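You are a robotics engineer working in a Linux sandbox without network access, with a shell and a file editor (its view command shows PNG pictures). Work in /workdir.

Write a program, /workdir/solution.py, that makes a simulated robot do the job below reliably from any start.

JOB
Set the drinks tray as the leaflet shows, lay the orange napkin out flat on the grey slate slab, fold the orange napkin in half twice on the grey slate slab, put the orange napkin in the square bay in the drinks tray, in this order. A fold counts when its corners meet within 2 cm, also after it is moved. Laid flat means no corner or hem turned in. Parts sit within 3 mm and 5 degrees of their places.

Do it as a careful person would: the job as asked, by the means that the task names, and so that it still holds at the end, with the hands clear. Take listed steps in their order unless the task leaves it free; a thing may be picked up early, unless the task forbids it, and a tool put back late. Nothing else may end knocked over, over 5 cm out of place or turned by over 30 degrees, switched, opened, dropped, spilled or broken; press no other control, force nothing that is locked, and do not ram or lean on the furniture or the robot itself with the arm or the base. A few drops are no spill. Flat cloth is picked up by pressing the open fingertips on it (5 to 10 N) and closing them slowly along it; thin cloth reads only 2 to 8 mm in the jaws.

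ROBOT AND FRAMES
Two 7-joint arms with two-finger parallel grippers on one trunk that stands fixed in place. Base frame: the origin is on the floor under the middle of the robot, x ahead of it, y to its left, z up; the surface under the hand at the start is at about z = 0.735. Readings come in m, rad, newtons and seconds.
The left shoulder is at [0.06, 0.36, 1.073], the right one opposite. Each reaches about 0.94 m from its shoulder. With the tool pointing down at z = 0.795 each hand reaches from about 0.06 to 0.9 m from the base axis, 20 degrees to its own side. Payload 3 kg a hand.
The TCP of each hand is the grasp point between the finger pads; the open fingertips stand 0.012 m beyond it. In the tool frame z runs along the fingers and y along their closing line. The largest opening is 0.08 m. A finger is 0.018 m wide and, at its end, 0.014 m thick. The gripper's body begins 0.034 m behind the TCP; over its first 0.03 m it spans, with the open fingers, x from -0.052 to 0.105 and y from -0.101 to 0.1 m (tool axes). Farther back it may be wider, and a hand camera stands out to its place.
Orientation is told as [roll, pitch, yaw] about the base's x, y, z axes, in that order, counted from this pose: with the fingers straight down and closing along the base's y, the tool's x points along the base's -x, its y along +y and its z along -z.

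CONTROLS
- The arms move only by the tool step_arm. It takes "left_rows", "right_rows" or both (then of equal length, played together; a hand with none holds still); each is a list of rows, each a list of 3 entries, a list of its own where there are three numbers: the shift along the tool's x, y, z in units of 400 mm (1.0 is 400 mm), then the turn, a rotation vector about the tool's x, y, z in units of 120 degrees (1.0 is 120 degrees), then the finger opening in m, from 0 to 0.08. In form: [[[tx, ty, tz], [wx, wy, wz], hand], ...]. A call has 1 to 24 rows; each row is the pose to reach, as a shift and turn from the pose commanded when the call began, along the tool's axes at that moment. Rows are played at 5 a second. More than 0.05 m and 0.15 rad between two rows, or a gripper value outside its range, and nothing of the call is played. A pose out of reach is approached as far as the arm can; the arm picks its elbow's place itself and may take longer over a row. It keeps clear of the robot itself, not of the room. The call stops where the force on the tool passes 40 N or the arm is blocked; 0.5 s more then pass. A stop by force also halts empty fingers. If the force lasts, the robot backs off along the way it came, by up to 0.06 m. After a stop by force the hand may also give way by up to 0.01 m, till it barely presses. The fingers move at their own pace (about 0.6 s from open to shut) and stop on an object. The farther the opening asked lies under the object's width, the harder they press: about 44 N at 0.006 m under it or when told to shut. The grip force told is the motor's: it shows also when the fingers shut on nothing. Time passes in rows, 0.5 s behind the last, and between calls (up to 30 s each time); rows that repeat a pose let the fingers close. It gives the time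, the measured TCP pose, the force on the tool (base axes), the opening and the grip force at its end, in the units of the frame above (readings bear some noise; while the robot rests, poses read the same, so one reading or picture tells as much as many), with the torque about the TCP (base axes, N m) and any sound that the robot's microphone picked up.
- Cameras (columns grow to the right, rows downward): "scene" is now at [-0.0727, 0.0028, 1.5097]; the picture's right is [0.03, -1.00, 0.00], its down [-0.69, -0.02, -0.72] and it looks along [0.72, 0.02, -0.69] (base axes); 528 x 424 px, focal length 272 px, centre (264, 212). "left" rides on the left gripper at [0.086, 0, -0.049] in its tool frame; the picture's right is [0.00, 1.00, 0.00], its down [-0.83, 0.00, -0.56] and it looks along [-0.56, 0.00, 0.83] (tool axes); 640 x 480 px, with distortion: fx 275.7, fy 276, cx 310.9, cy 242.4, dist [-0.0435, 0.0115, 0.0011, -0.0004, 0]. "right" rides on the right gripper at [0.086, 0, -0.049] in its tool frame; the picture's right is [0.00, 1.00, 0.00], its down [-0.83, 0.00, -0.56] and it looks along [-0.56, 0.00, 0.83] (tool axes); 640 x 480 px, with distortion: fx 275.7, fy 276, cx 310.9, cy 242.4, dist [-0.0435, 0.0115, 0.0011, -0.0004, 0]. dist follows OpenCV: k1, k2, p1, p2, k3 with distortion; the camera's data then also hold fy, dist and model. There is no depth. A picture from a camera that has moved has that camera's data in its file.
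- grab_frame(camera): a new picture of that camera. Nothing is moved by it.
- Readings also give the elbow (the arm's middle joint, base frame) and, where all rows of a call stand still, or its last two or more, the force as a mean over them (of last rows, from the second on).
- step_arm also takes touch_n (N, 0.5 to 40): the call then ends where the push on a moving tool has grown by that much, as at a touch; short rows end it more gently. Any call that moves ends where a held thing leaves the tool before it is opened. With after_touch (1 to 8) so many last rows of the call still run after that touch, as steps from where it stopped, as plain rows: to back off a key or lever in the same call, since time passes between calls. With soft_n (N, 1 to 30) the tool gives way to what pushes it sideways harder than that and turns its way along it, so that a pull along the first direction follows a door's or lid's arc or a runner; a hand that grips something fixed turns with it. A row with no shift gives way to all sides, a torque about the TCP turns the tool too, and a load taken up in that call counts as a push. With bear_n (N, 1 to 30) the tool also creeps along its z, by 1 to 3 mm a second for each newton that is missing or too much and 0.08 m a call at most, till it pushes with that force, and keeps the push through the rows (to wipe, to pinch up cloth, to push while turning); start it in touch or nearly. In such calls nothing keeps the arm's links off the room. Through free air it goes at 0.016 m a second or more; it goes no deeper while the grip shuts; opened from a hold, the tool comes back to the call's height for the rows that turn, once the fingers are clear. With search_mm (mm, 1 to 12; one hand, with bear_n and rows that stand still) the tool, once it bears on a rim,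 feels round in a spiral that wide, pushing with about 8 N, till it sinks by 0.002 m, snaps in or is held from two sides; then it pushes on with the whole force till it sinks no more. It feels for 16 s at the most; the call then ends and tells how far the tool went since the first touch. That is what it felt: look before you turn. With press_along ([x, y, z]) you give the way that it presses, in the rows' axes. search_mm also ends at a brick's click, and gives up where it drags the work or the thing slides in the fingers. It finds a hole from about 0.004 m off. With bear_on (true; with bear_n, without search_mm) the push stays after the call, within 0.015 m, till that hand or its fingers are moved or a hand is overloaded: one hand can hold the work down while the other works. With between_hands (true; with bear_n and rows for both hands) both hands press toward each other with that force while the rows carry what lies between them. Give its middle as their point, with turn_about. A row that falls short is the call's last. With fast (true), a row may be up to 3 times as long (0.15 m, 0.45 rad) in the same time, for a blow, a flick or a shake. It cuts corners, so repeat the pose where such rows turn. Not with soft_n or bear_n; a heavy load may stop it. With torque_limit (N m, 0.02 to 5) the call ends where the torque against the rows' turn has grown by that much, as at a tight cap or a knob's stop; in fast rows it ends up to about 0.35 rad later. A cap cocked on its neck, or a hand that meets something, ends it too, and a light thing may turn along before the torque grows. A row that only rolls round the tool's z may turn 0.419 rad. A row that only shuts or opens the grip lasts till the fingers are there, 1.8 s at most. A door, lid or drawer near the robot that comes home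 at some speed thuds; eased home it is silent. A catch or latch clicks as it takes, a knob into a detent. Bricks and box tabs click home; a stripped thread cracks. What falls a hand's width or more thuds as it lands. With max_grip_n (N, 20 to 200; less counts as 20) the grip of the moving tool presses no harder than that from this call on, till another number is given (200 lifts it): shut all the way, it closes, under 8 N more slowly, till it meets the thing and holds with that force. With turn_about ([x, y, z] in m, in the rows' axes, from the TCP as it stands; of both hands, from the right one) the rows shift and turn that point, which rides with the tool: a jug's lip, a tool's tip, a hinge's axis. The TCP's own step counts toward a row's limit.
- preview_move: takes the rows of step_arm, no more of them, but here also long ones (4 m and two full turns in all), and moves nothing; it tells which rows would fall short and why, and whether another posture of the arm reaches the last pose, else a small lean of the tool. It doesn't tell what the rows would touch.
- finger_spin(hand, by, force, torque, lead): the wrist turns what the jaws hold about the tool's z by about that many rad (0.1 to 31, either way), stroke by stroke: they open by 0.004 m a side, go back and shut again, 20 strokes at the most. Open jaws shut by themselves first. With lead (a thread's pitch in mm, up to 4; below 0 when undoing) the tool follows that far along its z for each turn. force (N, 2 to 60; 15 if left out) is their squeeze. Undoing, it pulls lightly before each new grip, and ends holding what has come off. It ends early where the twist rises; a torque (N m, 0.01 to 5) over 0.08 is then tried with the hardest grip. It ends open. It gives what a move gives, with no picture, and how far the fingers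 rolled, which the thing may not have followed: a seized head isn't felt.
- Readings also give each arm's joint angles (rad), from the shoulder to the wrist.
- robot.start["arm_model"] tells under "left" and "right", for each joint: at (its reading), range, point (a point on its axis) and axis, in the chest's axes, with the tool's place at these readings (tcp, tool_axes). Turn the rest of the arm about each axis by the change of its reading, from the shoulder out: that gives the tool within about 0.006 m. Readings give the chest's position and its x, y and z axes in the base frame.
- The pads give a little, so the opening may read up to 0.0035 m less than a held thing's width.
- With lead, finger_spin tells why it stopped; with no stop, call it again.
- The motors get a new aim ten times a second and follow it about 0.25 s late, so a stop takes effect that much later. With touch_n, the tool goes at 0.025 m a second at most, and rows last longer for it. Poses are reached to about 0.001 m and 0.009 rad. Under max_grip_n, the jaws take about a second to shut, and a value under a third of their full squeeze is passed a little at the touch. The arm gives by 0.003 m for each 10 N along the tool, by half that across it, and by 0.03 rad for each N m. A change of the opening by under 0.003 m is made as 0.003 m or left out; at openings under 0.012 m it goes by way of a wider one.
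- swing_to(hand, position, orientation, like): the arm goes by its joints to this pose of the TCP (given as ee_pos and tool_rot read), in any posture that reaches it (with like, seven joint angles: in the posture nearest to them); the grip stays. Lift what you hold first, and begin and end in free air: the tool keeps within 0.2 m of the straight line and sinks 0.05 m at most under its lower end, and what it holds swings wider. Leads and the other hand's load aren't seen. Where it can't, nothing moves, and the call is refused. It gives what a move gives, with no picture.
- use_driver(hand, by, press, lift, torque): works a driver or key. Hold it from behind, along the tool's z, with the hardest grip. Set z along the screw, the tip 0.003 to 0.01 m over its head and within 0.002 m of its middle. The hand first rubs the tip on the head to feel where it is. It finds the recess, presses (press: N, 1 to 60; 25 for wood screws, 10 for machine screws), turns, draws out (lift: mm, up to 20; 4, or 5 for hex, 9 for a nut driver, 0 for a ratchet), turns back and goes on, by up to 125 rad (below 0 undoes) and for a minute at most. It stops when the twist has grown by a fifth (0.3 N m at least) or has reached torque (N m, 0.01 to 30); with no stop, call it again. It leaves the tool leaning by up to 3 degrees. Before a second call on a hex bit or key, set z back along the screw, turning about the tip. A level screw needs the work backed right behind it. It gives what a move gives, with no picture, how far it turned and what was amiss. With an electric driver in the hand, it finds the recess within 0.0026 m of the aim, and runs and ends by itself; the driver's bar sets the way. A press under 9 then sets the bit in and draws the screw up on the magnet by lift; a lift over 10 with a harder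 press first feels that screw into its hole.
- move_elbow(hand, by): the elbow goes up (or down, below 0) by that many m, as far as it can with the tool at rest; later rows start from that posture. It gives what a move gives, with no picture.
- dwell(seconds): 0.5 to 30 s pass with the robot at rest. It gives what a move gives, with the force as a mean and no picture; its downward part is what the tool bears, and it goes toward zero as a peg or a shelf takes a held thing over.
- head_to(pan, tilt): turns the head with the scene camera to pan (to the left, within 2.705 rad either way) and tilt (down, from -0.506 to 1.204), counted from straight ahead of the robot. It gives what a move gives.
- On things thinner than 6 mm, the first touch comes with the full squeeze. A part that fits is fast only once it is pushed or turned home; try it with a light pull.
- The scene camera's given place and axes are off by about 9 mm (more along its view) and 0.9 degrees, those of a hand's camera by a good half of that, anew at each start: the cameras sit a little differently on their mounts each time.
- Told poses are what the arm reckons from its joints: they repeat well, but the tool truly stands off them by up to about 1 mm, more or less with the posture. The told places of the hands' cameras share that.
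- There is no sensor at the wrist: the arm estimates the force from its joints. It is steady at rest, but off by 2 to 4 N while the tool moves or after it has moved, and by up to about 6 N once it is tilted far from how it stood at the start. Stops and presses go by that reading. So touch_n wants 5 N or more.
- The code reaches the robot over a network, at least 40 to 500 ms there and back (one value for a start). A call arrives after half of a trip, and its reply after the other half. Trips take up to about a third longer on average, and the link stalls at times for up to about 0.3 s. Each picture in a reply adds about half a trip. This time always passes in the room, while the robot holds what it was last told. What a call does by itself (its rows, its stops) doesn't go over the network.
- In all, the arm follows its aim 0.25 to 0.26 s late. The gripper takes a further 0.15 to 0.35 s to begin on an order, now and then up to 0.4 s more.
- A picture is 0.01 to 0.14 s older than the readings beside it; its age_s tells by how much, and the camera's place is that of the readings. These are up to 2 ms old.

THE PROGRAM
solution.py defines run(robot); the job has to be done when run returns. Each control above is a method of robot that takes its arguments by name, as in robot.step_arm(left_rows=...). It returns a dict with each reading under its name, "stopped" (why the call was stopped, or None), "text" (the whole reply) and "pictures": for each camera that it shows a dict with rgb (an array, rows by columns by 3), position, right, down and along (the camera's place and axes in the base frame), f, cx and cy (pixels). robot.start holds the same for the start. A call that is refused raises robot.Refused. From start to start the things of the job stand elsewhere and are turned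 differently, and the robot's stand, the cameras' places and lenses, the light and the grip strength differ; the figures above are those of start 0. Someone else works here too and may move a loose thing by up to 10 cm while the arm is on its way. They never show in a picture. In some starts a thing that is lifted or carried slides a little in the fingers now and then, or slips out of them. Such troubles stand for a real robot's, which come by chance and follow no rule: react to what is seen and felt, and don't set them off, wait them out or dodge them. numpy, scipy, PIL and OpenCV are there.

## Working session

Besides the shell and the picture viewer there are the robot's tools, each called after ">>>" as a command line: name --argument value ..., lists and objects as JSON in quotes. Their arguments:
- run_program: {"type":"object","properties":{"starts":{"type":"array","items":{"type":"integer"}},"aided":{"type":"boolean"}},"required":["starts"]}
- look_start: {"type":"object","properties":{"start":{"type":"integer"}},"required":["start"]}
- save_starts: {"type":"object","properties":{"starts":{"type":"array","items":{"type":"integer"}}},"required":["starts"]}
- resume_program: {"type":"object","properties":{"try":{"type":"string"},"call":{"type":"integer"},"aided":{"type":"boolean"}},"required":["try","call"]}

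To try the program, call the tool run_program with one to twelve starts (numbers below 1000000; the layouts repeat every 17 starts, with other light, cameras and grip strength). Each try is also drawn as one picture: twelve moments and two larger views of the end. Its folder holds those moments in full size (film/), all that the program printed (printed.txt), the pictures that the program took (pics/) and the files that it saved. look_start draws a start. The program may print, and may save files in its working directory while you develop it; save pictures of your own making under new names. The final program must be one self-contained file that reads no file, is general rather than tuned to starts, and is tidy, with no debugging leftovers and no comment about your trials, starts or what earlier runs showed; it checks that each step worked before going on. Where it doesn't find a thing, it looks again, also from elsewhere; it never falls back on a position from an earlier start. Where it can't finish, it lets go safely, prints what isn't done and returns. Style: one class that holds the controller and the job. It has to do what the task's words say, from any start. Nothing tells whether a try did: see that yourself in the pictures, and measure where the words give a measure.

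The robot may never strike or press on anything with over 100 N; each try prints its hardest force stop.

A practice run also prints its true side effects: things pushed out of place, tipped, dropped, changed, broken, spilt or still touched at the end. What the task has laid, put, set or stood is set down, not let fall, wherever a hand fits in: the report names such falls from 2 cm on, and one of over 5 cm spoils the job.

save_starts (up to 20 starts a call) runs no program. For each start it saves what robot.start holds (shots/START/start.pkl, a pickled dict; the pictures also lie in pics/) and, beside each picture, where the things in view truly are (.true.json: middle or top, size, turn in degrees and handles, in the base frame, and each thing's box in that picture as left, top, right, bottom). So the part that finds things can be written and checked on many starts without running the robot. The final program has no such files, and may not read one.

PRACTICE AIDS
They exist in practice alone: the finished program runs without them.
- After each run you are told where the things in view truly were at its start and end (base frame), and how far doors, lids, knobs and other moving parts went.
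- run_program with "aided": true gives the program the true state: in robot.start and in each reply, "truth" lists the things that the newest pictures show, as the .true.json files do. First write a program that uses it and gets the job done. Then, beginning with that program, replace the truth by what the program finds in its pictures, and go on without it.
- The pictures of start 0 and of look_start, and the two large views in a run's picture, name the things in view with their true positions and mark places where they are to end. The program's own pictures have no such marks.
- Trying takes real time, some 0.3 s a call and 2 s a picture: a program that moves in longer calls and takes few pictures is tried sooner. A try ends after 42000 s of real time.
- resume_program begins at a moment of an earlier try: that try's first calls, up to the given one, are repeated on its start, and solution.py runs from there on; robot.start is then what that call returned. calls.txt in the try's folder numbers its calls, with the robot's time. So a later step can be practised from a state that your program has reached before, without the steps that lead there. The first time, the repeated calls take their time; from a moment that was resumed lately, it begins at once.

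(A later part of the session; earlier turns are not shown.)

```bash
cd /workdir; cat dev/p6_tray.py
```

```text
    # ----------------------------------------------------------- taking stock

    def tour(self, hand):
        """Pictures of the tray and the table round it from this hand's side."""
        self.make_room_for(hand)
        views = []
        for x, y, z, yaw, pitch in TOURS[hand] if self.mount[hand].any() else CLOSE_LOOKS[hand] + TOURS[hand]:
            self.travel(hand, (x, self.tray[1] + y, z + 0.08 * bool(self.held[hand])), attitude(yaw, pitch), None if self.held[hand] else 0.08)
            views.append(self.look(hand))
        return views

    def locate_tray(self, views):
        """Find the tray in one hand's pictures and, the first time, the mount of that hand's camera from it."""
        hand = views[0].camera
        mount = self.mount[hand]
        calibrate = None if mount.any() else hand
        rough = self.spot_tray(views, None if calibrate else self.tray)
        flipped = np.append(self.on_tray(2 * BAY_MIDDLE, rough), rough[2] + np.pi)
        fits = []
        for guess in (self.tray, rough, flipped) if calibrate else (self.tray, rough):
            self.tray, self.mount[hand] = guess, mount
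            self.follow_tray()
            fits.append((np.median(self.fit_tray(views, (18, 10, 5), calibrate)), self.tray, self.mount[hand]))
        _, self.tray, self.mount[hand] = max(fits, key=lambda fit: fit[0])
        for view in views:
            self.mask_fingers(view)
        found = np.median(self.fit_tray(views, (3, 2), calibrate)) > 0.5
        self.follow_tray()
        if not found:
            self.mount[hand] = mount
        elif calibrate:
            self.balance_colours(views)
        return found

    def find_tray(self, hand):
        """The pictures of a tour that shows the tray; the head looks for it anew if a tour does not."""
        for _ in range(3):
            views = self.tour(hand)
            if self.locate_tray(views):
                return views[-len(TOURS[hand]):]
            self.park(hand)
            self.tray = self.spot_tray([self.look("scene")])
            self.follow_tray()
        raise Unfinished("the tray is not found")

    def tray_stays(self, view, least):
        """Correct the tray's pose from a picture; False if too few of its edges are where they were."""
        before = self.tray
        if self.fit_tray([view], (6, 3, 2))[0] < least:
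            self.tray = before
            return False
        self.follow_tray()
        return True

    def survey(self):
        """Find the tray, the leaflet, the parts that sit in their places and the loose ones."""
        self.parts = [part for part in self.parts if part.seat is not None]
        views = self.find_tray("left") + self.find_tray("right")
        self.find_leaflet(views)
        self.find_heap(views)
        seated = [goal for goal in self.goals() if self.sits_well(views, goal)]
        self.parts = [goal for goal in self.goals() if any(top.seat == goal.seat and top.foot[2] >= goal.foot[2] for top in seated)]
        for kind in COUNTS:
            if self.missing(kind):
                self.parts += self.detect(views, kind, self.missing(kind))
        for kind in BLOBS:
            for point in self.blobs(views, kind, self.missing(kind) + 2) if self.missing(kind) else ():
                part = self.fit_tumbled(self.inspect(point), kind, point)
                least = 0.33 if np.any(length((self.heap - point)[:, :2]) < 0.02) else 0.15
                new = all(length(self.middle(part) - self.middle(other)) > 0.02 for other in self.of_kind(kind))
                if new and part.quality > 0.5 and part.quality * part.vote > least:
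                    self.parts.append(part)
                if not self.missing(kind):
                    break

    def missing(self, kind):
        return COUNTS[kind] - len(self.of_kind(kind))

    def of_kind(self, kind):
        return [part for part in self.parts if part.kind == kind]

    def follow_tray(self):
        for part in self.parts:
            if part.seat is not None:
                part.foot[:2] = self.on_tray(part.seat)

    # ---------------------------------------------------------- choosing grips

    @staticmethod
    def grip_poses(part, pitches, yaws):
        """The tool's poses for grips on the part with these angles to its axis."""
        pitches, yaws = (angles.ravel() for angles in np.meshgrid(pitches, yaws, indexing="ij"))
        slant = np.minimum(np.abs(pitches), 1.3)
        heights = GRIPS[part.kind][0] + 0.012 * np.cos(slant) + 0.009 * np.sin(slant)
        axes = rotation(swing(UP, part.axis)) @ Rotation.from_euler("yz", np.c_[pitches, yaws]).as_matrix() @ FINGERS_DOWN
        short = 0.004 * ramp(slant, 0.4, 0.7)
        return part.foot + (heights - short * np.cos(slant))[:, None] * part.axis - short[:, None] * axes[..., 2], axes

    def grip_costs(self, hand, part, spread):
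        """For each pitch and yaw, how cramped and awkward a grip on the part is."""
        positions, axes = self.grip_poses(part, PITCHES, YAWS)
        opening = GRIPS[part.kind][1] + spread
        lean, twist = self.lean_and_twist(hand, positions, axes)
        twist = np.abs(twist - self.easy_yaw(hand, positions))
        spare = np.minimum(self.spare_reach(hand, positions, axes), self.spare_reach(hand, positions + 0.06 * UP, axes))
        tips = positions[:, 2] - np.abs(axes[:, 2]) @ [0.009, opening / 2 + 0.014, 0.012]
        possible = (spare > 0.003) & (spare < 0.5) & (twist < 2.7) & (length(lean) < 1.3)
        possible &= (tips > self.surface_points(part)[:, 2].min() + 0.001) & (SIDE[hand] * positions[:, 1] > -0.24)
        costs = np.full(len(positions), np.inf)
        if possible.any():
            room = self.clearance(hand, positions[possible], axes[possible], opening, self.obstacles(part))
            grazing_view = ramp((axes @ GAZE)[:, 2], -0.8, -0.45)
            awkward = 0.8 * length(lean) ** 2 + 0.5 * grazing_view + 0.4 * ramp(spare, 0.02, 0.0) + 0.3 * ramp(twist, 2.3, 2.7) + 0.02 * twist
            costs[possible] = 8 * np.exp(-room / 0.005) + awkward[possible]
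        return costs.reshape(len(PITCHES), len(YAWS))

    def plan_move(self, part, goal, known):
        """The cheapest hand, pitch and yaws to take the part and put it at the goal."""
        plans = []
        for hand in HANDS:
            for end in (part, goal):
                if (hand, id(end)) not in known:
                    known[hand, id(end)] = self.grip_costs(hand, end, 0.016 if end.seat is None else 0.008)
            wheeling = 0.2 * np.abs(np.sin(PITCHES))[:, None, None] * wrap(YAWS[:, None] - YAWS) ** 2 * (part.axis @ goal.axis > 0.99)
            total = known[hand, id(part)][:, :, None] + known[hand, id(goal)][:, None, :] + wheeling
            pitch, take, put = np.unravel_index(total.argmin(), total.shape)
            plans.append(SimpleNamespace(cost=1.0 + total.min(), hand=hand, part=part, goal=goal, pitch=PITCHES[pitch], take=YAWS[take], put=YAWS[put]))
        return min(plans, key=lambda plan: plan.cost)

    def halfway_spots(self, part, margin):
        """Free places in front of the tray and in its bay where the part can be put down, the roomiest first."""
        places = self.grid((0.55, self.tray[1] - 0.2), (0.82, 0.14), 0.01).reshape(-1, 2)
        inside = self.in_tray(places)
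        in_bay = np.all(np.abs(inside - BAY_MIDDLE) < BAY_HALF - margin, axis=1)
        others = np.concatenate([self.heap] + [self.surface_points(other) for other in self.parts if other is not part])[:, :2]
        room = length(places[:, None] - others).min(axis=1)
        score = np.where((room > margin) & (in_bay | (np.abs(inside[:, 1]) > TRAY_HALF[1] + margin)), np.minimum(room, margin + 0.03), -1.0)
        score -= 0.05 * length(places - [0.6, 0.0])
        spots = []
        while score.max() > 0 and len(spots) < 3:
            best = score.argmax()
            spots.append(at(places[best], TRAY_FLOOR if in_bay[best] else TABLE))
            score[length(places - places[best]) < 0.08] = -1.0
        return spots

    def plan_step(self, candidates, goal):
        """The move to the goal or, where new grips on the way are easier, the first move of that way."""
        known = {}
        direct = min((self.plan_move(part, goal, known) for part in candidates), key=lambda plan: (plan.cost - 6 * min(plan.part.foot[0], 0.66), -plan.part.axis[2]))
        part, ways = direct.part, [(direct.cost, direct)]
        if direct.cost > 3.5:
            radius, height = PROFILES[part.kind].max(axis=0)
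            standing = [self.part(part.kind, spot) for spot in self.halfway_spots(part, 0.04)]
            lying = [self.part(part.kind, spot + radius * UP - axis * height / 2, axis)
                     for spot in (self.halfway_spots(part, max(0.04, height / 2 + 0.01)) if part.axis[2] < 0.8 else ())
                     for axis in at(heading(YAWS[::6]), 0.0)]
            everything, self.parts = self.parts, [other for other in self.parts if other is not part]
            onward = [(0.0, goal)]
            for stops in (standing, lying):
                may_roll = [stop.axis[2] < 0.5 and stop.foot[2] < TRAY_FLOOR + radius - 0.001 for stop in stops]
                onward += [(2 * risk + min(rest + self.plan_move(stop, then, known).cost for rest, then in onward), stop)
                           for risk, stop in zip(may_roll, stops)]
            ways = [(rest + plan.cost, plan) for rest, stop in onward for plan in [self.plan_move(part, stop, known)]]
            self.parts = everything
        cost, plan = min(ways, key=lambda way: way[0])
        plan.total = cost
        return plan

    # --------------------------------------------------------- setting the tray

    def carried(self, hand, pose=None):
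        """The held part as it is in the room when the tool has this pose."""
        position, axes = pose or self.pose(hand)
        held = self.held[hand]
        return self.part(held.kind, position + axes @ held.foot, axes @ held.axis)

    def note_held(self, hand, part):
        position, axes = self.pose(hand)
        self.held[hand] = self.part(part.kind, (part.foot - position) @ axes, part.axis @ axes)

    def see_again(self, hand, part, span, doubt=0.0):
        """Correct a loose part's place from a new picture, less so in depth where that is in doubt; False if it is not there."""
        upright = part.axis[2] > 0.95
        freedoms = SLIDING if upright else np.vstack([SLIDING, self.pivoting(part, self.middle(part), UP)])
        hidden = PROFILES["ring"][-1, 1] if part.kind == "stopper" and upright else 0.0
        seen = self.fit_part([self.look(hand)], part, span, freedoms, hidden)
        if seen.quality > 0.45:
            ahead = unit(at(np.cross(self.pose(hand)[1][:, 1], UP), 0.0))
            part.foot, part.axis = seen.foot - doubt * upright * ((seen.foot - part.foot) @ ahead) * ahead, seen.axis
        return seen.quality > 0.45

    def take(self, plan):
        """Grip the part; False if it is not there."""
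        hand, part, width = plan.hand, plan.part, GRIPS[plan.part.kind][1]

        def grip():
            return [pose[0] for pose in self.grip_poses(part, plan.pitch, plan.take)]

        self.make_room_for(hand)
        above = self.surface_points(part)[:, 2].max() + 0.03
        if self.travel(hand, at(grip()[0], above), grip()[1], width + 0.016) or not self.see_again(hand, part, 0.007):
            return False
        self.move(hand, at(grip()[0], above), grip()[1])
        self.move(hand, *grip(), step=0.005, touch_n=7)
        if self.pose(hand)[0][2] > grip()[0][2] + 0.004 or not self.see_again(hand, part, 0.004, 0.6):
            return False
        self.move(hand, *grip())
        self.fingers(hand, [width + 0.008, width + 0.002, width - 0.004, 0.0])
        if abs(self.width(hand) - width) > 0.007:
            self.fingers(hand, [width + 0.016])
            return False
        self.parts = [other for other in self.parts if other is not part]
        self.see_again(hand, part, 0.003, 0.8)
        self.note_held(hand, part)
        return True

    def holds(self, hand):
        return self.width(hand) > GRIPS[self.held[hand].kind][1] / 2

    def skim(self, hand, position):
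        """Carry a part just taken off the bare table low over it, away from the edge, as far as a straight way is free."""
        (here, axes), points, load = self.pose(hand), self.obstacles(), self.surface_points(self.carried(hand))
        if load[:, 2].min() > TABLE + 0.004 or self.held[hand].kind == "stopper":
            return None
        start, centre = here + 0.02 * UP, load.mean(axis=0)
        shifts = at(heading(YAWS[::2])[:, None] * np.arange(0.01, 0.2, 0.01)[:, None], 0.0).reshape(-1, 3)
        room = np.min([self.clearance(hand, start + shifts, np.tile(axes, (len(shifts), 1, 1)), self.width(hand), points),
                       length((centre + shifts)[:, None, :2] - points[:, :2]).min(axis=1) - length((load - centre)[:, :2]).max(),
                       self.spare_reach(hand, start + shifts, axes)], axis=0)
        ends = start + np.vstack([np.zeros(3), shifts[np.cumprod(room.reshape(len(YAWS[::2]), -1) > 0.011, axis=1).ravel() > 0]])
        end = ends[np.argmin(length(ends - position) - 2 * np.minimum(ends[:, 0], position[0] - 0.05))]
        return self.through(hand, [(start, axes), (start, axes), (end, axes)], step=0.02)

    def bring(self, hand, position, axes):
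        """Travel with the held part; False if it is lost on the way or the hand does not get there."""
        for _ in range(3):
            if self.skim(hand, position) or self.travel(hand, position, axes):
                self.fingers(hand, [0.0] * 2)
            if not self.holds(hand) or length(self.pose(hand)[0] - position) < 0.015:
                return self.holds(hand)
        return False

    def check_held(self, view, hidden=0.0):
        """Follow the held part if it has clearly slid or turned between the pads."""
        part, (position, axes) = self.carried(view.camera), view.tool
        freedoms = np.vstack([axes.T[::2] @ FLOATING, self.pivoting(part, position, axes[:, 1])])
        still = self.fit_part([view], part, 0.0005, axes.T[1:2] @ FLOATING, hidden)
        moved = max((self.fit_part([view], part, span, freedoms, hidden) for span in (0.003, 0.007, 0.012)), key=lambda fit: fit.quality)
        if moved.quality > max(0.55, still.quality + 0.2):
            self.note_held(view.camera, moved)

    def pose_for(self, hand, goal, axes):
        """The tool's pose near these axes that brings the held part to the goal."""
        held = self.held[hand]
        axes = rotation(swing(axes @ held.axis, goal.axis)) @ axes
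        return goal.foot - axes @ held.foot, axes

    def aim_at_seat(self, view, goal):
        """Correct the goal from a picture taken over it; False if the tray is not where it was."""
        self.paint_part(view, view.free, self.carried(view.camera), 0, 0.003)
        stays = self.tray_stays(view, 0.4)
        goal.foot[:2] = self.on_tray(goal.seat)
        return stays

    def put(self, plan):
        """Set the held part down at the plan's goal; False if it is lost or does not go in."""
        hand, goal = plan.hand, plan.goal
        depth = CLOSES[goal.kind][1] if goal.kind in CLOSES else TRAY_TOP - TRAY_FLOOR
        axes = self.grip_poses(goal, plan.pitch, plan.put)[1][0]
        for reach in (4, 6, 9):
            position, axes = self.pose_for(hand, goal, axes)
            if not self.bring(hand, position + (depth + 0.02) * UP, axes):
                return False
            view = self.look(hand)
            self.check_held(view)
            if goal.seat is not None and not self.aim_at_seat(view, goal):
                self.find_tray(hand)
                goal.foot[:2] = self.on_tray(goal.seat)
                if not self.bring(hand, self.pose_for(hand, goal, axes)[0] + (depth + 0.02) * UP, axes):
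                    return False
            position, axes = self.pose_for(hand, goal, axes)
            self.move(hand, position + (depth + 0.005) * UP, axes, step=0.01)
            self.move(hand, position + (depth + 0.003) * UP, axes)
            self.move(hand, position - 0.006 * UP, axes, step=0.003, touch_n=6)
            if self.holds(hand) and goal.seat is not None and self.pose(hand)[0][2] > position[2] + 0.0015:
                self.feel_for_seat(hand, goal, reach)
                self.check_held(self.look(hand), depth)
            if not self.holds(hand):
                return False
            if self.middle(self.carried(hand))[2] < self.middle(goal)[2] + min(0.005, depth / 2):
                self.let_go(hand, goal)
                return True
        return False

    def feel_for_seat(self, hand, goal, reach):
        """Search round with the held part; as long as that stays on the rim, it slides up in the fingers as they sink."""
        before = self.carried(hand)
        found = self.fingers(hand, [0.0] * 3, bear_n=8, search_mm=reach, press_along=(-UP @ self.pose(hand)[1]).tolist())
        on_rim = abs(before.foot[2] - TRAY_TOP) < 0.004 and goal.kind not in CLOSES
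        if on_rim and not found and self.carried(hand).foot[2] > before.foot[2] - 0.008:
            self.note_held(hand, self.part(goal.kind, at(self.carried(hand).foot, TRAY_TOP), before.axis))

    def let_go(self, hand, part):
        self.fingers(hand, [GRIPS[part.kind][1] + 0.008] * 2)
        self.held[hand] = None
        self.parts.append(part)
        self.move(hand, self.pose(hand)[0] + 0.04 * UP, step=0.02)

    def sits_well(self, views, part):
        depth = CLOSES[part.kind][1] if part.kind in CLOSES else TRAY_TOP - TRAY_FLOOR
        views = [view for view in views if self.in_sight(view, self.project(view, self.middle(part)[None]), self.unhidden(view, part))[0]]
        if not views or self.colour_vote(views, part) < 0.25:
            return False
        fits = [self.fit_part([view], part, 0.003, SLIDING, depth + 0.001) for view in views]
        return np.median([fit.quality for fit in fits]) > 0.55 and length(np.median([fit.foot for fit in fits], axis=0) - part.foot) < 0.0036

    def confirm(self, plan):
        """See that a part just let go sits in its place, pressing a closure home if it stands proud."""
        hand, part = plan.hand, plan.goal
        if self.sits_well([self.look(hand)], part):
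            return True
        if part.kind in CLOSES:
            axes = self.pose(hand)[1]
            top = part.foot + PROFILES[part.kind][-1, 1] * UP - 0.012 * axes[:, 2]
            self.move(hand, top + 0.025 * UP, axes, 0.0)
            self.move(hand, top - 0.01 * UP, step=0.003, touch_n=15)
            self.move(hand, top + 0.03 * UP, step=0.02)
        views = self.inspect(self.middle(part), 2)
        self.fit_tray(views)
        self.follow_tray()
        if not self.sits_well(views, part):
            part.seat = None
        return part.seat is not None

    def goals(self):
        """The parts as the leaflet shows them, in its order."""
        goals = []
        for closure, (base, depth) in CLOSES.items():
            for kind, rise in ((base, 0.0), (closure, PROFILES[base][-1, 1] - depth)):
                goals.append(self.part(kind, at(self.on_tray(SEATS[base][0]), TRAY_FLOOR + rise), seat=SEATS[base][0]))
        far_first = sorted(SEATS["glass"], key=lambda seat: seat[0] / 2 - self.on_tray(seat)[0])
        return goals + [self.part("glass", at(self.on_tray(seat), TRAY_FLOOR), seat=seat) for seat in far_first]

    def open_goals(self):
        return [goal for goal in self.goals() if all(part.seat != goal.seat for part in self.of_kind(goal.kind))]

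    def seat_part(self, goal):
        """Bring a part to its seat; False if it is not found, is lost or does not sit well."""
        for _ in range(5):
            goal.foot[:2] = self.on_tray(goal.seat)
            candidates = [part for part in self.of_kind(goal.kind) if part.seat is None]
            candidates = [part for part in candidates if np.all(np.abs(self.in_tray(part.foot)) < TRAY_HALF)] or candidates
            for part in candidates:
                if length(part.foot - goal.foot) < 0.003 and part.axis[2] > 0.995:
                    part.foot, part.axis, part.seat = goal.foot, UP, goal.seat
                    return True
            plan = self.plan_step(candidates, goal) if candidates else None
            if not plan or (plan.cost > 4.5 and self.draw_clear(plan.part)):
                return False
            if plan.total > 60:
                raise Unfinished(f"the hands cannot get at the {goal.kind}")
            if not self.take(plan):
                return False
            if not self.put(plan):
                self.put_back(plan)
                return False
            if plan.goal is goal:
                return self.confirm(plan)
        return False

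    def draw_clear(self, part):
        """Slide a fallen part away from what it has rolled against, with the fingertips astride its top; False if that is not done."""
        body, middle, radius = self.surface_points(part), self.middle(part), PROFILES[part.kind][:, 0].max()
        others = self.obstacles(part)
        others = others[length(others[:, None] - body).min(axis=1) < 0.022]
        if part.axis[2] > 0.8 or not len(others) or body[:, 2].min() > TRAY_FLOOR + 0.005:
            return False
        spots = middle[:2] + [[0.0], [0.035]] * unit(middle[:2] - others[:, :2].mean(axis=0))
        for hand, yaw in itertools.product(sorted(HANDS, key=lambda hand: -SIDE[hand] * middle[1]), (0.0, np.pi)):
            route = [self.footing(hand, spot, [bearing(part.axis) + yaw], radius, np.ptp(body[:, 2])) for spot in spots]
            if all(axes is not None for axes in route):
                self.make_room_for(hand)
                self.travel(hand, at(middle, body[:, 2].max() + 0.03), route[0], radius)
                self.move(hand, middle, step=0.004, touch_n=6)
                self.move(hand, at(spots[1], self.pose(hand)[0][2]), step=0.004, bear_n=4, press_along=(-UP @ route[0]).tolist())
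                self.move(hand, self.pose(hand)[0] + 0.04 * UP, step=0.005)
                return True
        return False

    def put_back(self, plan):
        """Set a part that would not go in down where that is easiest, be it where it was taken from."""
        stops = [plan.part] + [self.part(plan.part.kind, spot) for spot in self.halfway_spots(plan.part, 0.04)]
        costs = np.array([self.grip_costs(plan.hand, stop, 0.016)[PITCHES == plan.pitch][0] for stop in stops])
        plan.goal, plan.put = stops[costs.min(axis=1).argmin()], YAWS[costs.argmin() % len(YAWS)]
        if self.holds(plan.hand) and not self.put(plan) and self.holds(plan.hand):
            raise Unfinished(f"the {plan.part.kind} cannot be set down")
        self.held[plan.hand] = None

    def set_tray(self):
        """Fill the seats, taking stock anew after anything unforeseen and at the end."""
        self.tray = self.spot_tray([self.view_of("scene", self.robot.start["pictures"]["scene"])])
        self.survey()
        for _ in range(10):
            for goal in self.open_goals():
                if not self.seat_part(goal):
                    break
            self.survey()
            if not self.open_goals():
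                return
        raise Unfinished("the tray lacks its " + ", ".join(goal.kind for goal in self.open_goals()))
```

```bash
cd /workdir; cat dev/p7_clothvision.py; sed -n 1,220p dev/p8_cloth.py
```

```text
    # -------------------------------------------------------- seeing the napkin

    def see_slab(self, view):
        """The slab's low and high corner: the grey patch, with the napkin on it, left of the tray."""
        places = self.grid((0.45, self.tray[1]), (1.0, self.tray[1] + 0.7), 0.002)
        colours, seen = self.plan_view(view, at(places, TABLE))
        red, yellow, light = self.tones(view, colours)
        grey = seen & (red > -0.25) & (red + yellow < 0.08) & (light < -0.2)
        grey = places[self.largest(ndimage.binary_opening(grey, np.ones((5, 5))))]
        low, high = np.sort(grey, axis=0)[[40, -40]] if len(grey) > 5000 else np.zeros((2, 2))
        if np.any(high - low < NAPKIN + 0.02):
            return None
        border = self.grid(low + (-0.012, 0.03), (low[0] + 0.012, high[1] - 0.03), 0.0005)
        slope = ndimage.gaussian_filter(self.plan_view(view, at(border, TABLE))[0], (1.5, 4, 0), order=(1, 0, 0))
        low[0] = np.median(border[length(slope).argmax(axis=0), 0, 0])
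        return np.array([low, (min(high[0], low[0] + SLAB_DEPTH), high[1])])

    def find_slab(self):
        """Find the slab, the lanes on it that the tray leaves free, and what to keep clear of beside it."""
        for aside in (0.37, 0.3, 0.44):
            self.slab = self.see_slab(self.view_from_above(np.array([0.69, self.tray[1] + aside])))
            if self.slab is not None:
                break
        else:
            raise Unfinished("the slab is not found")
        tray_end = self.on_tray(TRAY_HALF * np.array([(1, 1), (1, -1), (-1, 1), (-1, -1)]))[:, 1].max()
        self.lanes = np.array([max(tray_end + 0.02, self.slab[0, 1]), self.slab[1, 1]])
        self.stage = np.array([self.slab[:, 0].mean(), self.lanes.mean()])
        beside = self.grid((self.slab[0, 0], self.slab[1, 1] + 0.028), self.slab[1] + (0.05, 0.2), 0.015).reshape(-1, 2)
        self.heap = np.concatenate([at(beside, TABLE + 0.01), at(beside, TABLE + 0.03), at(beside + (0, 0.07), TABLE + 0.05)])

    @property
    def edge(self):
        """How far ahead the table begins."""
        return self.slab[0, 0] - TABLE_MARGIN

    @staticmethod
    def largest(mask):
        labels, count = ndimage.label(mask)
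        return labels == 1 + np.bincount(labels.ravel(), minlength=2)[1:].argmax()

    def in_bay(self, points, margin=0.0):
        return np.all(np.abs(self.in_tray(points) - BAY_MIDDLE) < BAY_HALF - margin, axis=-1)

    def see_napkin(self, view, height=TABLE + 0.002, area=None):
        """The napkin's outline, anticlockwise in steps of 2 mm."""
        low, high = self.slab + [[0.003 - TABLE_MARGIN, -0.14], [0.06, 0.1]] if area is None else area
        places = self.grid(low, high, 0.001)
        colours, seen = self.plan_view(view, at(places, height))
        red, yellow, light = self.tones(view, colours)
        plain = np.all((places > self.slab[0] + 0.005) & (places < self.slab[1] - 0.005), axis=-1)
        plain &= np.any(np.abs(self.in_tray(places)) > TRAY_HALF + [0.03, 0.015], axis=-1)
        shining = plain & (red > 0.08) & (light > -0.1)
        plain |= self.in_bay(places, 0.005)
        orange = shining | np.where(plain, red > 0.25, ((red > 0.56) | (red > yellow + 0.24)) & (light > -0.55))
        mask = ndimage.binary_fill_holes(self.largest(ndimage.binary_opening(orange & seen, np.ones((3, 3)))))
        if mask.sum() < 3000:
            return None
        contour = max(cv2.findContours(mask.T.astype(np.uint8), cv2.RETR_EXTERNAL, cv2.CHAIN_APPROX_NONE)[0], key=len)[::-1, 0]
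        contour = low + 0.001 * ndimage.gaussian_filter1d(contour.astype(float), 1.5, axis=0, mode="wrap")
        run = np.append(0.0, np.cumsum(length(np.diff(contour, axis=0))))
        outline = np.column_stack([np.interp(np.arange(0, run[-1], 0.002), run, values) for values in contour.T])
        napkin = SimpleNamespace(outline=outline, share=1e-6 * mask.sum() / NAPKIN ** 2, centre=places[mask].mean(axis=0),
                                 corners=self.outline_corners(outline), points=self.quadrilateral(outline))
        napkin.sides = np.roll(napkin.points, -1, axis=0) - napkin.points
        napkin.whole = np.array([self.is_whole(outline, self.corner_near(napkin, point)) for point in napkin.points])
        return napkin

    @staticmethod
    def straight_run(points):
        """Direction and length of the straight stretch with which a piece of outline begins."""
        for count in range(8, len(points)):
            way = unit(points[count] - points[2])
            if np.abs((points[2:count] - points[2]) @ across(way)).max() > 0.0015 + 0.00004 * count:
                break
        return unit(points[min(count - 1, 20)] - points[2]), 0.002 * (count - 1)

    def corner_at(self, outline, index):
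        """A point of the outline with the two edges that leave it."""
        around = np.roll(outline, -index, axis=0)
        ways, runs = zip(self.straight_run(around), self.straight_run(np.roll(around[::-1], 1, axis=0)))
        return SimpleNamespace(index=index, point=around[0], ways=np.array(ways), runs=np.array(runs))

    def outline_corners(self, outline):
        """The outline's sharp points."""
        turn = wrap(bearing(np.roll(outline, -10, axis=0) - outline) - bearing(outline - np.roll(outline, 10, axis=0)))
        corners = []
        for index in np.flatnonzero((turn == ndimage.maximum_filter1d(turn, 15, mode="wrap")) & (turn > 0.7)):
            piece = outline.take(index + np.arange(-10, 11), axis=0, mode="wrap")
            corners.append(self.corner_at(outline, index + np.argmax(piece[5:-5] @ across(piece[0] - piece[-1])) - 5))
        return corners

    def corner_near(self, napkin, point, reach=0.015):
        return min((c for c in napkin.corners if length(c.point - point) < reach), key=lambda c: length(c.point - point), default=None)

    @staticmethod
    def quadrilateral(outline):
        """The four points of an outline that enclose the most, anticlockwise from the near right one."""
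        diagonals = heading(np.radians(cv2.minAreaRect(outline.astype(np.float32))[2] + np.arange(45, 360, 90)))
        points = outline[np.argmax(outline @ diagonals.T, axis=0)]
        for k in list(range(4)) * 2:
            points[k] = outline[np.argmax(outline @ across(points[k - 1] - points[k - 3]))]
        return np.roll(points, -points.sum(axis=1).argmin(), axis=0)

    @staticmethod
    def is_whole(outline, corner):
        """Whether two straight hems run right up to this point and meet there squarely."""
        if corner is None:
            return False
        around = np.roll(outline, -corner.index, axis=0)
        starts, ways = around[[9, -9]], unit(around[[24, -24]] - around[[9, -9]])
        return abs(ways[0] @ ways[1]) < 0.26 and np.abs(np.sum((corner.point - starts) * across(ways), axis=1)).max() < 0.008

    @staticmethod
    def stagger(napkin, k):
        """How far apart the outermost tips of the layers lie at a corner of the folded napkin."""
        near = napkin.outline[length(napkin.outline - napkin.points[k]) < 0.05]
        ways = unit([napkin.sides[k - 1] - napkin.sides[k - 3], napkin.sides[k - 2] - napkin.sides[k]])
        return length(np.subtract(*near[np.argmax(near @ (ways + 0.35 * ways[::-1]).T, axis=0)]))

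    def hanging_share(self):
        """How much of the napkin's face the head sees hanging between the hands."""
        view, (x, right, top), left = self.look("scene"), self.pose("right")[0], self.pose("left")[0][1]
        places = np.insert(self.grid((right - 0.05, top - 0.3), (left + 0.05, top), 0.004), 0, x, axis=-1)
        return self.largest(self.tones(view, self.plan_view(view, places)[0])[0] > 0.56).sum() * (0.004 / NAPKIN) ** 2

    @staticmethod
    def depth_in(napkin, point):
        return cv2.pointPolygonTest(napkin.outline.astype(np.float32), point.tolist(), True)
    # ------------------------------------------------------ handling the napkin

    def reaching(self, hand, position, yaw):
        """The pose at this place that leans away from the shoulder no more than the reach calls for."""
        about = np.cross(unit(at(position - self.shoulder[hand], 0.0)), UP)
        axes = rotation(np.arange(0, 1.1, 0.01)[:, None] * about) @ attitude(yaw)
        return position, axes[np.argmax(np.minimum(self.spare_reach(hand, position, axes), 0.008))]

    def ground(self, spot):
        return TRAY_FLOOR if self.in_bay(spot) else TABLE

    def on_cloth(self, spot):
        return at(spot, self.ground(spot) + ON_CLOTH)

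    def footing(self, hand, spot, yaws, opening=0.044, height=0.0):
        """Tool axes that set both fingertips on this spot with room round the hand, or None."""
        yaws = [yaw for yaw in yaws if abs(wrap(yaw - self.easy_yaw(hand, at(spot, TABLE)))) < 2.7]
        if not yaws or (not height and spot[0] < self.edge + 0.005):
            return None
        axes = Rotation.from_euler("yz", list(itertools.product(LEANS, yaws))).as_matrix() @ FINGERS_DOWN
        positions = np.tile(self.on_cloth(spot) + height * UP, (len(axes), 1))
        fits = np.minimum(self.spare_reach(hand, positions + 0.02 * UP, axes), self.clearance(hand, positions, axes, opening, self.obstacles())) > 0.007
        return axes[fits.argmax()] if fits.any() else None

    def either_way(self, hand, spot, yaw):
        easy = self.easy_yaw(hand, at(spot, TABLE))
        return sorted((yaw, yaw + np.pi), key=lambda angle: abs(wrap(angle - easy)))

    def check_arrival(self, hand, position):
        if length(self.pose(hand)[0] - position) > 0.012:
            raise Mishap(f"the {hand} hand did not get to its place")

    @staticmethod
    def check_room(hand, axes):
        if axes is None:
            raise Mishap(f"the {hand} hand has no room at the napkin")

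    def hover(self, hand, spot, axes, opening=0.044, height=0.08):
        self.check_room(hand, axes)
        self.travel(hand, at(spot, TABLE + height), axes, opening)
        self.check_arrival(hand, at(spot, TABLE + height))

    def touch_down(self, hand, spot, axes):
        self.move(hand, self.on_cloth(spot) + 0.016 * UP, axes, step=0.012)
        self.move(hand, self.on_cloth(spot) - 0.0135 * UP, axes, step=0.005, touch_n=6)
        self.check_arrival(hand, self.on_cloth(spot))

    def pinch(self, hand, spot, axes):
        """Press the open fingertips on the cloth and close them slowly along it."""
        self.check_room(hand, axes)
        self.touch_down(hand, spot, axes)
        for _ in range(3):
            openings = [min(self.width(hand), 0.08), *np.arange(min(self.width(hand), 0.08), 0.004, -0.005), 0.0, 0.0]
            if not self.fingers(hand, openings, bear_n=7, press_along=(-UP @ axes).tolist(), max_grip_n=20):
                break
        self.fingers(hand, [0.0])
        self.pinching.add(hand)
        self.check_pinches()

    def check_pinches(self):
        for hand in self.pinching:
            if self.width(hand) < THINNEST:
                raise Mishap(f"the napkin is not in the {hand} hand")

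    def carry(self, routes, step=0.02):
        """Take the napkin through stops of (spot, height over the table, yaw), as many for each hand, easing in and out."""
        stops = {hand: np.array([(*self.pose(hand)[0], self.yaw_of(hand))] + [(*spot, TABLE + height, yaw) for spot, height, yaw in route])
                 for hand, route in routes.items()}
        run = np.append(0.0, np.cumsum(np.max([length(np.diff(stop, axis=0) * (1, 1, 1, 0.2)) for stop in stops.values()], axis=0)))
        count = np.arange(1, int(run[-1] / step) + 5)
        speeds = np.minimum(np.minimum(count, count[::-1]), 4)
        rows = {hand: np.column_stack([np.interp(run[-1] * np.cumsum(speeds) / speeds.sum(), run, values) for values in stop.T])
                for hand, stop in stops.items()}
        self.together({hand: [self.reaching(hand, row[:3], row[3]) for row in rows[hand]] for hand in rows})
        self.check_pinches()
        for hand, stop in stops.items():
            self.check_arrival(hand, stop[-1, :3])

    def lay(self, ends, way, drop, run_up, step=0.02):
        """Bring the hanging napkin in on a gentle slope, so that its lower end trails, and lay it down up to the given stops."""
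        routes = {hand: [(spot - (drop + run_up) * way, drop + 0.03, yaw), (spot - (drop - 0.025) * way, drop - 0.025, yaw), (spot, height, yaw)]
                  for hand, (spot, height, yaw) in ends.items()}
        self.carry({hand: route[:1] for hand, route in routes.items()})
        self.carry({hand: route[1:] for hand, route in routes.items()}, step)

    def yaw_of(self, hand):
        return self.lean_and_twist(hand, *self.pose(hand))[1]

    def release(self, hands):
        self.play({hand: [(self.pose(hand)[0] + lift * UP, self.pose(hand)[1], 0.04) for lift in (0, 0, 0, 0, 0.01, 0.025, 0.04, 0.06)]
                   for hand in hands})
        self.pinching -= set(hands)

    def put_down(self):
        """Lower whatever the hands still have of the napkin over the slab, and let go of it."""
        self.pinching = {hand for hand in self.pinching if self.width(hand) >= THINNEST}
        if "left" in self.pinching and self.pose("left")[0][2] > TABLE + 0.16:
            self.pinching.discard("right")
        for hand in [hand for hand in HANDS if hand not in self.pinching]:
            self.release([hand])
            if hand == "right" or self.pinching:
                self.park(hand)
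        if self.pinching:
            spots = {hand: np.maximum(self.pose(hand)[0][:2], (self.edge + 0.06, -np.inf)) for hand in self.pinching}
            height = max(TABLE + 0.04, *(self.pose(hand)[0][2] for hand in spots))
            if len(spots) == 1 and height > TABLE + 0.06 and all(spot[1] > self.slab[0, 1] - 0.05 or spot[0] < self.edge + 0.11 for spot in spots.values()):
                spots = {hand: self.stage if hand == "left" else self.right_place() for hand in spots}
            stops = {hand: (at(self.pose(hand)[0], height), at(spot, height), at(spot, TABLE + 0.035)) for hand, spot in spots.items()}
            self.together({hand: [self.reaching(hand, stop, self.yaw_of(hand)) for stop in stops[hand]] for hand in stops}, step=0.02)
            self.release(spots)

    def drag(self, start, end, yaw, turn=0.0, opening=0.07):
        """Press the left fingertips on the napkin, and slide and turn it."""
        easy = self.easy_yaw("left", at(start, TABLE))
        yaw = easy - turn / 2 + wrap(yaw - easy + turn / 2, np.pi)
        shares = np.linspace(0, 1, 2 + int(abs(turn) / 0.8))
        spots = start + shares[:, None] * (end - start)
        for first in self.either_way("left", start, yaw) if abs(turn) < 0.8 else [yaw]:
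            route = [self.footing("left", spot, [first + share * turn], opening) for spot, share in zip(spots, shares)]
            if all(axes is not None for axes in route):
                break
        else:
            raise Mishap("the left hand has no room to slide the napkin")
        self.hover("left", start, route[0], opening)
        self.touch_down("left", start, route[0])
        self.through("left", list(zip(at(spots, self.pose("left")[0][2]), route)), step=0.008, bear_n=4, press_along=(-UP @ route[0]).tolist())
        self.move("left", self.pose("left")[0] + 0.05 * UP, step=0.015)

    def view_from_above(self, spot):
        self.make_room_for("left")
        axes = attitude(0.0, 0.39)
        self.travel("left", *self.within_reach("left", at(spot, TABLE + 0.33) - axes @ EYE, axes), 0.08)
        return self.look("left")

    def survey_napkin(self):
        for shift in ((-0.03, 0.0), (-0.06, -0.12), (-0.06, 0.1)):
            napkin = self.see_napkin(self.view_from_above(self.stage + shift))
            if napkin:
                return napkin
        raise Mishap("the napkin is not on the slab")

    def find_napkin(self):
        """The napkin on the slab, brought back there if it lies in the bay or before the tray."""
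        with contextlib.suppress(Mishap):
            return self.survey_napkin()
        front = np.array([self.edge + 0.08, self.tray[1]])
        for middle in (self.on_tray(BAY_MIDDLE), front + (0, 0.1), front - (0, 0.12)):
            hand = "left" if middle[1] > -0.05 else "right"
            napkin = self.see_round(hand, middle)
            grips = [(spot, self.footing(hand, spot, YAWS[::6], 0.06))
                     for spot in (napkin.centre, *(napkin.centre + napkin.points) / 2)] if napkin else []
            for spot, axes in [grip for grip in grips if grip[1] is not None][:1]:
                self.hover(hand, spot, axes, 0.06)
                self.pinch(hand, spot, axes)
                self.carry({hand: [(stop, 0.38, self.yaw_of(hand)) for stop in (spot, (front[0], spot[1]), self.right_place())]})
                self.put_down()
                return self.survey_napkin()
        raise Unfinished("the napkin is nowhere within reach")

    def look_down(self, hand, middle):
        self.make_room_for(hand)
        axes = attitude(0.0, 0.2)
        self.travel(hand, *self.within_reach(hand, at(middle - (0.06, 0.0), TABLE + 0.26) - axes @ EYE, axes), 0.08)
        return self.look(hand)

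    def see_round(self, hand, middle):
        """What there is of the napkin round a place in the bay or beside the slab."""
        area = np.maximum(middle - 0.15, (self.edge + 0.004, -np.inf)), middle + 0.15
        return self.see_napkin(self.look_down(hand, middle), self.on_cloth(middle)[2] - 0.008, area)

    def corner_below(self, hand, point, reach):
        """The napkin's corner at this point, as the hand hovering over it sees it now."""
        napkin = self.see_napkin(self.look(hand))
        if not napkin or length(napkin.outline - point).min() > reach:
            raise Mishap("the napkin no longer lies where it was seen")
        return self.corner_near(napkin, point, reach) or self.corner_at(napkin.outline, length(napkin.outline - point).argmin())

    # ----------------------------------------------------- spreading the napkin

    def right_place(self):
        """Where the right hand holds the napkin's near right corner."""
        return np.array([self.slab[0, 0] + 0.08, self.stage[1] - 0.125])

    def corner_grip(self, hand, point, side, inset=0.0):
        """Where and how to take a corner so that a hem, at best that towards the other hand, stands uncreased between the pads."""
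        top = -SIDE[hand] * across(side)
        for (along, inward), turn in itertools.product(((top, side), (side, top)), (0.0, 0.3, -0.3)):
            spot = point + INSET * along + inset * inward
            axes = self.footing(hand, spot, [bearing(along) + turn])
            if axes is not None:
                break
        return spot, axes

    def pinch_corner(self, hand, point, side, reach=0.03):
        for inset in (0.003, 0.006, 0.012):
            self.hover(hand, *self.corner_grip(hand, point, side))
            point = self.corner_below(hand, point, reach).point
            with contextlib.suppress(Mishap):
                return self.pinch(hand, *self.corner_grip(hand, point, side, inset))
            self.release([hand])
            self.check_pinches()
        raise Mishap(f"the {hand} hand does not get hold of the napkin's corner")

    def hem_grips(self, napkin, inset):
        """Grips some way along the edges that leave the corners, the best first."""
        grips = []
        for corner, k in itertools.product(napkin.corners, (0, 1)):
            run = np.clip(corner.runs[k] - 0.025, 0.025, 0.065)
            index = corner.index + (1 - 2 * k) * int(run / 0.002)
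            before, point, after = napkin.outline.take([index - 6, index, index + 6], axis=0, mode="wrap")
            spot = point + inset * across(unit(after - before))
            axes = self.footing("left", spot, self.either_way("left", spot, bearing(after - before)))
            merit = (min(corner.runs[k], 0.13) + min(corner.runs[1 - k], 0.05)) * (1 + self.is_whole(napkin.outline, corner))
            if axes is not None:
                grips.append((merit, spot, axes))
        return [grip[1:] for grip in sorted(grips, key=lambda grip: -grip[0])]

    def outermost(self, napkin, measure):
        """The corner that lies farthest out by this measure, be it a blunt one."""
        if not napkin:
```

```bash
cd /workdir; sed -n 220,440p dev/p8_cloth.py
```

```text
        if not napkin:
            raise Mishap("the napkin is not where it was laid")
        reach = measure(napkin.outline)
        reach[[corner.index % len(reach) for corner in napkin.corners]] += 0.025
        return self.corner_at(napkin.outline, reach.argmax())

    def trail(self):
        """Let the napkin hang from the left hand and lay it down so that its lowest corner lies before the right hand."""
        goal = bend = self.right_place() - (0.035, 0.03)
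        for _ in range(4):
            end = bend + (0.05, 0.27)
            self.make_room_for("left")
            self.carry({"left": [((self.pose("left")[0][:2] + self.stage) / 2, 0.3, self.yaw_of("left")), (bend + (0.02, 0.1), 0.39, 0.0),
                                 (bend - (0, 0.25), 0.37, 0.0)]}, 0.035)
            self.carry({"left": [(bend, 0.24, 0.0), (end, 0.05, -0.4)]})
            self.travel("right", at(goal - (0, 0.03), TABLE + 0.19), attitude(ABREAST["right"]), 0.08)
            tip = self.outermost(self.see_napkin(self.look("right")), lambda points: length(points - end))
            if length(tip.point - end) < 0.22:
                self.release(["left"])
                self.make_room_for("left")
                self.pinch_corner("left", tip.point, tip.ways[1])
            elif tip.point[0] < self.edge + 0.012 or self.corner_grip("right", tip.point, tip.ways[0])[1] is None:
                bend = goal + np.clip(bend - tip.point, -0.03, (0.03, 0.0))
            else:
                return tip
        raise Mishap("no corner of the napkin came within the right hand's reach")

    def hang(self, spot, angle, most, yaws):
        """Lift the napkin with both hands, the right one over the spot, and part them till it is taut."""
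        spots = {hand: self.pose(hand)[0][:2] for hand in HANDS}
        span = min(length(spots["left"] - spots["right"]), most)
        ends = {"left": spot + span * heading(angle), "right": spot}
        self.carry({hand: [(spots[hand], 0.14, self.yaw_of(hand)), (ends[hand], 0.29, yaws[hand])] for hand in HANDS})
        self.move("left", at(spot + (most + 0.002) * heading(angle), TABLE + 0.29), step=0.004, touch_n=6)
        self.check_pinches()
        return length(self.pose("left")[0] - self.pose("right")[0]) - 0.004

    def leave_to_right_hand(self):
        """Let go with the left hand and look with it at the napkin, which the right one still holds."""
        self.release(["left"])
        axes = attitude(ABREAST["left"], 0.39)
        self.travel("left", at(self.stage + (-0.07, 0.12), TABLE + 0.3) - axes @ EYE, axes, 0.08)
        return self.see_napkin(self.look("left"))

    def first_grip(self, napkin, choice, top_only, folded):
        """Spot, axes and opening for picking the napkin up; a narrow pinch takes only the top layer."""
        inset, opening = (0.024, 0.032) if top_only or folded else (0.017, 0.044)
        grips = self.hem_grips(napkin, inset)[:5] or [(napkin.centre, self.footing("left", napkin.centre, YAWS[::6]))]
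        if folded:
            side = unit(napkin.sides[1])
            spot = napkin.points[2] - 0.06 * side + (inset + 0.004) * across(side)
            grips = [(spot, self.footing("left", spot, self.either_way("left", spot, bearing(side))))]
        return *grips[choice % len(grips)], opening

    def take_next_corner(self):
        """Lay the napkin down aslant and take the corner that trails with the left hand; tells whether that is next to the right hand's."""
        place, yaws = self.right_place(), {"left": self.yaw_of("left"), "right": ABREAST["right"]}
        span = self.hang(place + (-0.07, 0.04), 1.0, 0.34, yaws)
        slant = min(np.clip(np.arccos(min(NAPKIN / (span + 0.035), 1.0)), 0.4, 0.75) + 0.2,
                    np.arcsin(min((self.slab[1, 1] - 0.065 - place[1]) / span, 1.0)))
        self.lay({"left": (place + span * heading(slant), 0.03, yaws["left"]), "right": (place, 0.035, yaws["right"])},
                 heading(slant + 0.15 - np.pi / 2), 0.19, 0.06)
        corner = self.outermost(self.leave_to_right_hand(), lambda points: points @ heading(slant + 1.75) - (length(points - place) < 0.14))
        apart = place - corner.point
        if length(apart) < 0.175:
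            self.release(["right"])
            self.make_room_for("left")
        else:
            self.carry({"right": [(corner.point + max(length(apart), 0.2) * unit(apart), 0.03, bearing(-apart))]})
        self.pinch_corner("left", corner.point, corner.ways[1], 0.05)
        return 0.175 <= length(apart) < 0.31

    def open_out(self, spot, axes, opening):
        """Pick the napkin up here, and go from corner to corner till two neighbouring ones are in the hands."""
        self.hover("left", spot, axes, opening)
        self.pinch("left", spot, axes)
        for _ in range(4):
            if "right" not in self.pinching:
                tip = self.trail()
                self.pinch_corner("right", tip.point, tip.ways[0])
            if self.take_next_corner():
                return
        raise Mishap("no two neighbouring corners of the napkin came to light")

    def take_near_corners(self, napkin):
        along = unit(napkin.sides[NEAR])
        self.hover("left", napkin.points[3] - 0.1 * along, attitude(ABREAST["left"]), height=0.16)
        self.pinch_corner("right", napkin.points[0], across(along))
        self.pinch_corner("left", napkin.points[3], across(along), 0.04)

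    def lay_out(self):
        """Hang the napkin from two corners and lay it down, if it hangs open with those over the table's edge, where they uncurl."""
        self.creased_hem = NEAR
        span = self.hang(self.stage - (0.06, 0.117), np.pi / 2, NAPKIN - 0.022, ABREAST)
        hangs_open = any(self.hanging_share() > 0.56 for _ in range(4))
        shoulder = self.shoulder["right"]
        middle = self.stage[1] - 0.025 * ramp(self.stage[1] - shoulder[1], 0.7, 0.745)
        lanes = {hand: middle + SIDE[hand] * span / 2 for hand in HANDS}
        far = shoulder[0] + np.sqrt(0.925 ** 2 - (lanes["right"] - shoulder[1]) ** 2)
        near, height, drop = (np.clip(far - 0.3, self.edge - 0.055, self.edge - 0.045), 0.012, 0.255) if hangs_open else (self.edge + 0.06, 0.035, 0.21)
        self.lay({hand: (np.array([near, lanes[hand]]), height, ABREAST[hand]) for hand in HANDS}, HEMS[NEAR], drop, min(far - near - drop, 0.1))
        napkin = self.leave_to_right_hand()
        self.make_room_for("right")
        if hangs_open and (not napkin or napkin.share < 0.42):
            self.carry({"right": [((near, lanes["right"]), 0.38, ABREAST["right"])]})
            raise Mishap("too little of the napkin lies on the table to let go of it")
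        if hangs_open and napkin.share < 0.62:
            inward = 0.02 + 0.08 * ramp(napkin.share, 0.62, 0.52)
            self.carry({"right": [((near + ahead, lanes["right"]), 0.035, ABREAST["right"]) for ahead in (0.0, inward)]}, 0.01)
        self.release(["right"])

    def draw_hem(self, napkin, k, goal):
        """Slide the napkin by one hem till that lies square with its middle at the goal."""
        side = unit(napkin.sides[k])
        starts = np.linspace(napkin.points[k] + napkin.sides[k] / 2 + 0.035 * across(side), napkin.centre, 8)
        start = max(starts, key=lambda point: min(0.012, *(self.depth_in(napkin, point + off * side) for off in (-0.04, 0.04))))
        turn = np.clip(wrap(bearing(across(HEMS[k])) - bearing(side)), -0.5, 0.5)
        self.drag(start, goal - 0.035 * HEMS[k] + start - starts[0], bearing(across(side)), turn)

    def stroke(self, hand, spot, way, stops, opening):
        """Pass the fingertips over the cloth through stops of (distance from the spot along this way, height), if there is room."""
        axes = self.footing(hand, spot + stops[-1][0] * way, self.either_way(hand, spot, bearing(way)), opening)
        if axes is None:
            return False
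        lowest = self.ground(spot) + np.abs(axes[2, [2, 0]]) @ FINGER[0][:2]
        path = np.array([at(spot + ahead * way, lowest + up) for ahead, up in stops])
        if self.clearance(hand, path, np.tile(axes, (len(path), 1, 1)), opening, self.obstacles()).min() < 0.004:
            return False
        self.make_room_for(hand)
        self.hover(hand, path[0], axes, opening, path[0, 2] - TABLE + 0.03)
        self.through(hand, [(position, axes) for position in path], step=0.008)
        return True

    def wipe_corner(self, hand, corner, outward, layers):
        """Stroke outwards over a corner, along a hem where room is short, and press it flat."""
        stops = np.array([(-0.06, 0.016), (-0.05, 0.005), (0.01, 0.004), *[(0.019, 0.001)] * 5, (0.025, 0.04)]) + (0.0, LAYER * (layers - 1))
        for turn, inset in ((0.0, 0.03), (0.45, 0.027), (-0.45, 0.027), (0.8, 0.025), (-0.8, 0.025), (0.0, 0.045)):
            if self.stroke(hand, corner - inset * heading(outward), heading(outward + turn), stops, 0.004):
                return

    def wipe_corners(self, napkin):
        """Wipe the corners that do not show whole."""
        frame = cv2.boxPoints(cv2.minAreaRect(napkin.outline.astype(np.float32))).astype(float)
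        for point in napkin.points[~napkin.whole]:
            corner = frame[length(frame - point).argmin()]
            self.wipe_corner("left", corner, bearing(corner - frame.mean(axis=0)), 1)

    def turn_over_edge(self, napkin, quarters):
        """Turn the open napkin and slide it out over the table's edge, which opens tucked corners as it is drawn back."""
        askew = bearing(napkin.sides[0] - napkin.sides[2])
        self.drag(napkin.points.mean(axis=0), np.array([self.edge + 0.075, self.stage[1] + 0.01]), askew, quarters * np.pi / 2 - askew, 0.08)
        self.creased_hem = (self.creased_hem + quarters) % 4

    def lies_flat(self, napkin):
        """Whether the napkin shows its full size on the slab; the far end of the creased hem may keep a dent."""
        on_slab = np.all((napkin.points > self.slab[0]) & (napkin.points < self.slab[1]))
        whole = np.delete(napkin.whole, 1) if self.creased_hem == RIGHT else napkin.whole
        shortfall = NAPKIN - length(napkin.sides).min() + 0.008 * np.sum(~whole)
        return on_slab and napkin.share > 0.985 and shortfall < 0.012

    def spread_napkin(self, folded):
        """Open the napkin, lay it down and draw it smooth, as often as it takes to see it lie flat.

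        The hem by which it was held stays creased and would droop over the table's edge, so that is turned to the right.
        """
        limits = self.lanes - 0.005
        goals = (self.stage[0] - 0.015, np.clip(self.folding_lane(NAPKIN), *(limits + (NAPKIN / 2, -NAPKIN / 2)))) + NAPKIN / 2 * HEMS
        drawn = wiped = combed = smoothed = rotated = laid = opened = failed = girth = 0
        self.creased_hem = NEAR
        while self.state["time_s"] < PATIENCE:
            try:
                napkin = self.find_napkin()
                flat = self.lies_flat(napkin) and (wiped or napkin.whole.all())
                rotated = rotated or self.creased_hem == RIGHT
                if flat and rotated and self.creased_hem in (RIGHT, NEAR):
                    return napkin
                sides = length(napkin.sides)
                near_hem = napkin.whole[[0, 3]].all() and abs(sides[NEAR] - NAPKIN + 0.005) < 0.02
                # A side that drawing does not lengthen ends in a hem that is curled up.
                if smoothed > 1 and combed < 2 and sides.sum() < girth + 0.004 and napkin.whole.all():
                    napkin.whole[[sides.argmin(), sides.argmin() - 3]] = False
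                girth = sides.sum()
                if flat:
                    drawn = wiped = smoothed = 0
                    self.turn_over_edge(napkin, -1 if self.creased_hem == FAR else 1)
                elif napkin.outline[:, 0].min() < self.edge + (0.035 if napkin.share > 0.85 else 0.008) and napkin.share > 0.35 and not drawn:
                    drawn += 1
                    self.draw_hem(napkin, FAR, goals[FAR])
                elif not napkin.whole.all() and napkin.share > 0.88 and not wiped:
                    wiped += 1
                    self.wipe_corners(napkin)
                elif not napkin.whole.all() and napkin.share > 0.9 and combed < 2:
                    drawn, wiped, smoothed, combed = 0, 0, 0, combed + 1
                    self.turn_over_edge(napkin, (0, -1, 1, 0)[napkin.whole.argmin()])
                elif napkin.whole.all() and napkin.share > 0.7 + 0.07 * smoothed and smoothed < 4:
                    smoothed += 1
                    k = np.sum((goals - napkin.points - napkin.sides / 2) * HEMS, axis=1).argmax()
                    x, y = goals[k] + 0.008 * HEMS[k]
                    self.draw_hem(napkin, k, np.array([x, np.clip(y, *limits)]))
                elif (near_hem and (opened or not folded) or napkin.share > 0.92) and laid < 2:
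                    laid += 1
                    if self.corner_grip("right", napkin.points[0] + (0.01, 0), across(unit(napkin.sides[NEAR])))[1] is None:
                        self.draw_hem(napkin, NEAR, goals[NEAR] + 0.02 * HEMS[NEAR])
                        continue
                    drawn = wiped = combed = smoothed = rotated = 0
                    self.take_near_corners(napkin)
                    self.lay_out()
                else:
                    drawn = wiped = combed = smoothed = rotated = laid = 0
                    grip = self.first_grip(napkin, opened * (napkin.share > 0.7) + failed // 2, failed % 2, folded and not opened)
                    opened += 1
                    self.open_out(*grip)
                    self.lay_out()
                failed = 0
            except Mishap as mishap:
                self.note(mishap)
                failed += 1
                self.put_down()
        raise Unfinished("the napkin does not lie flat")
```

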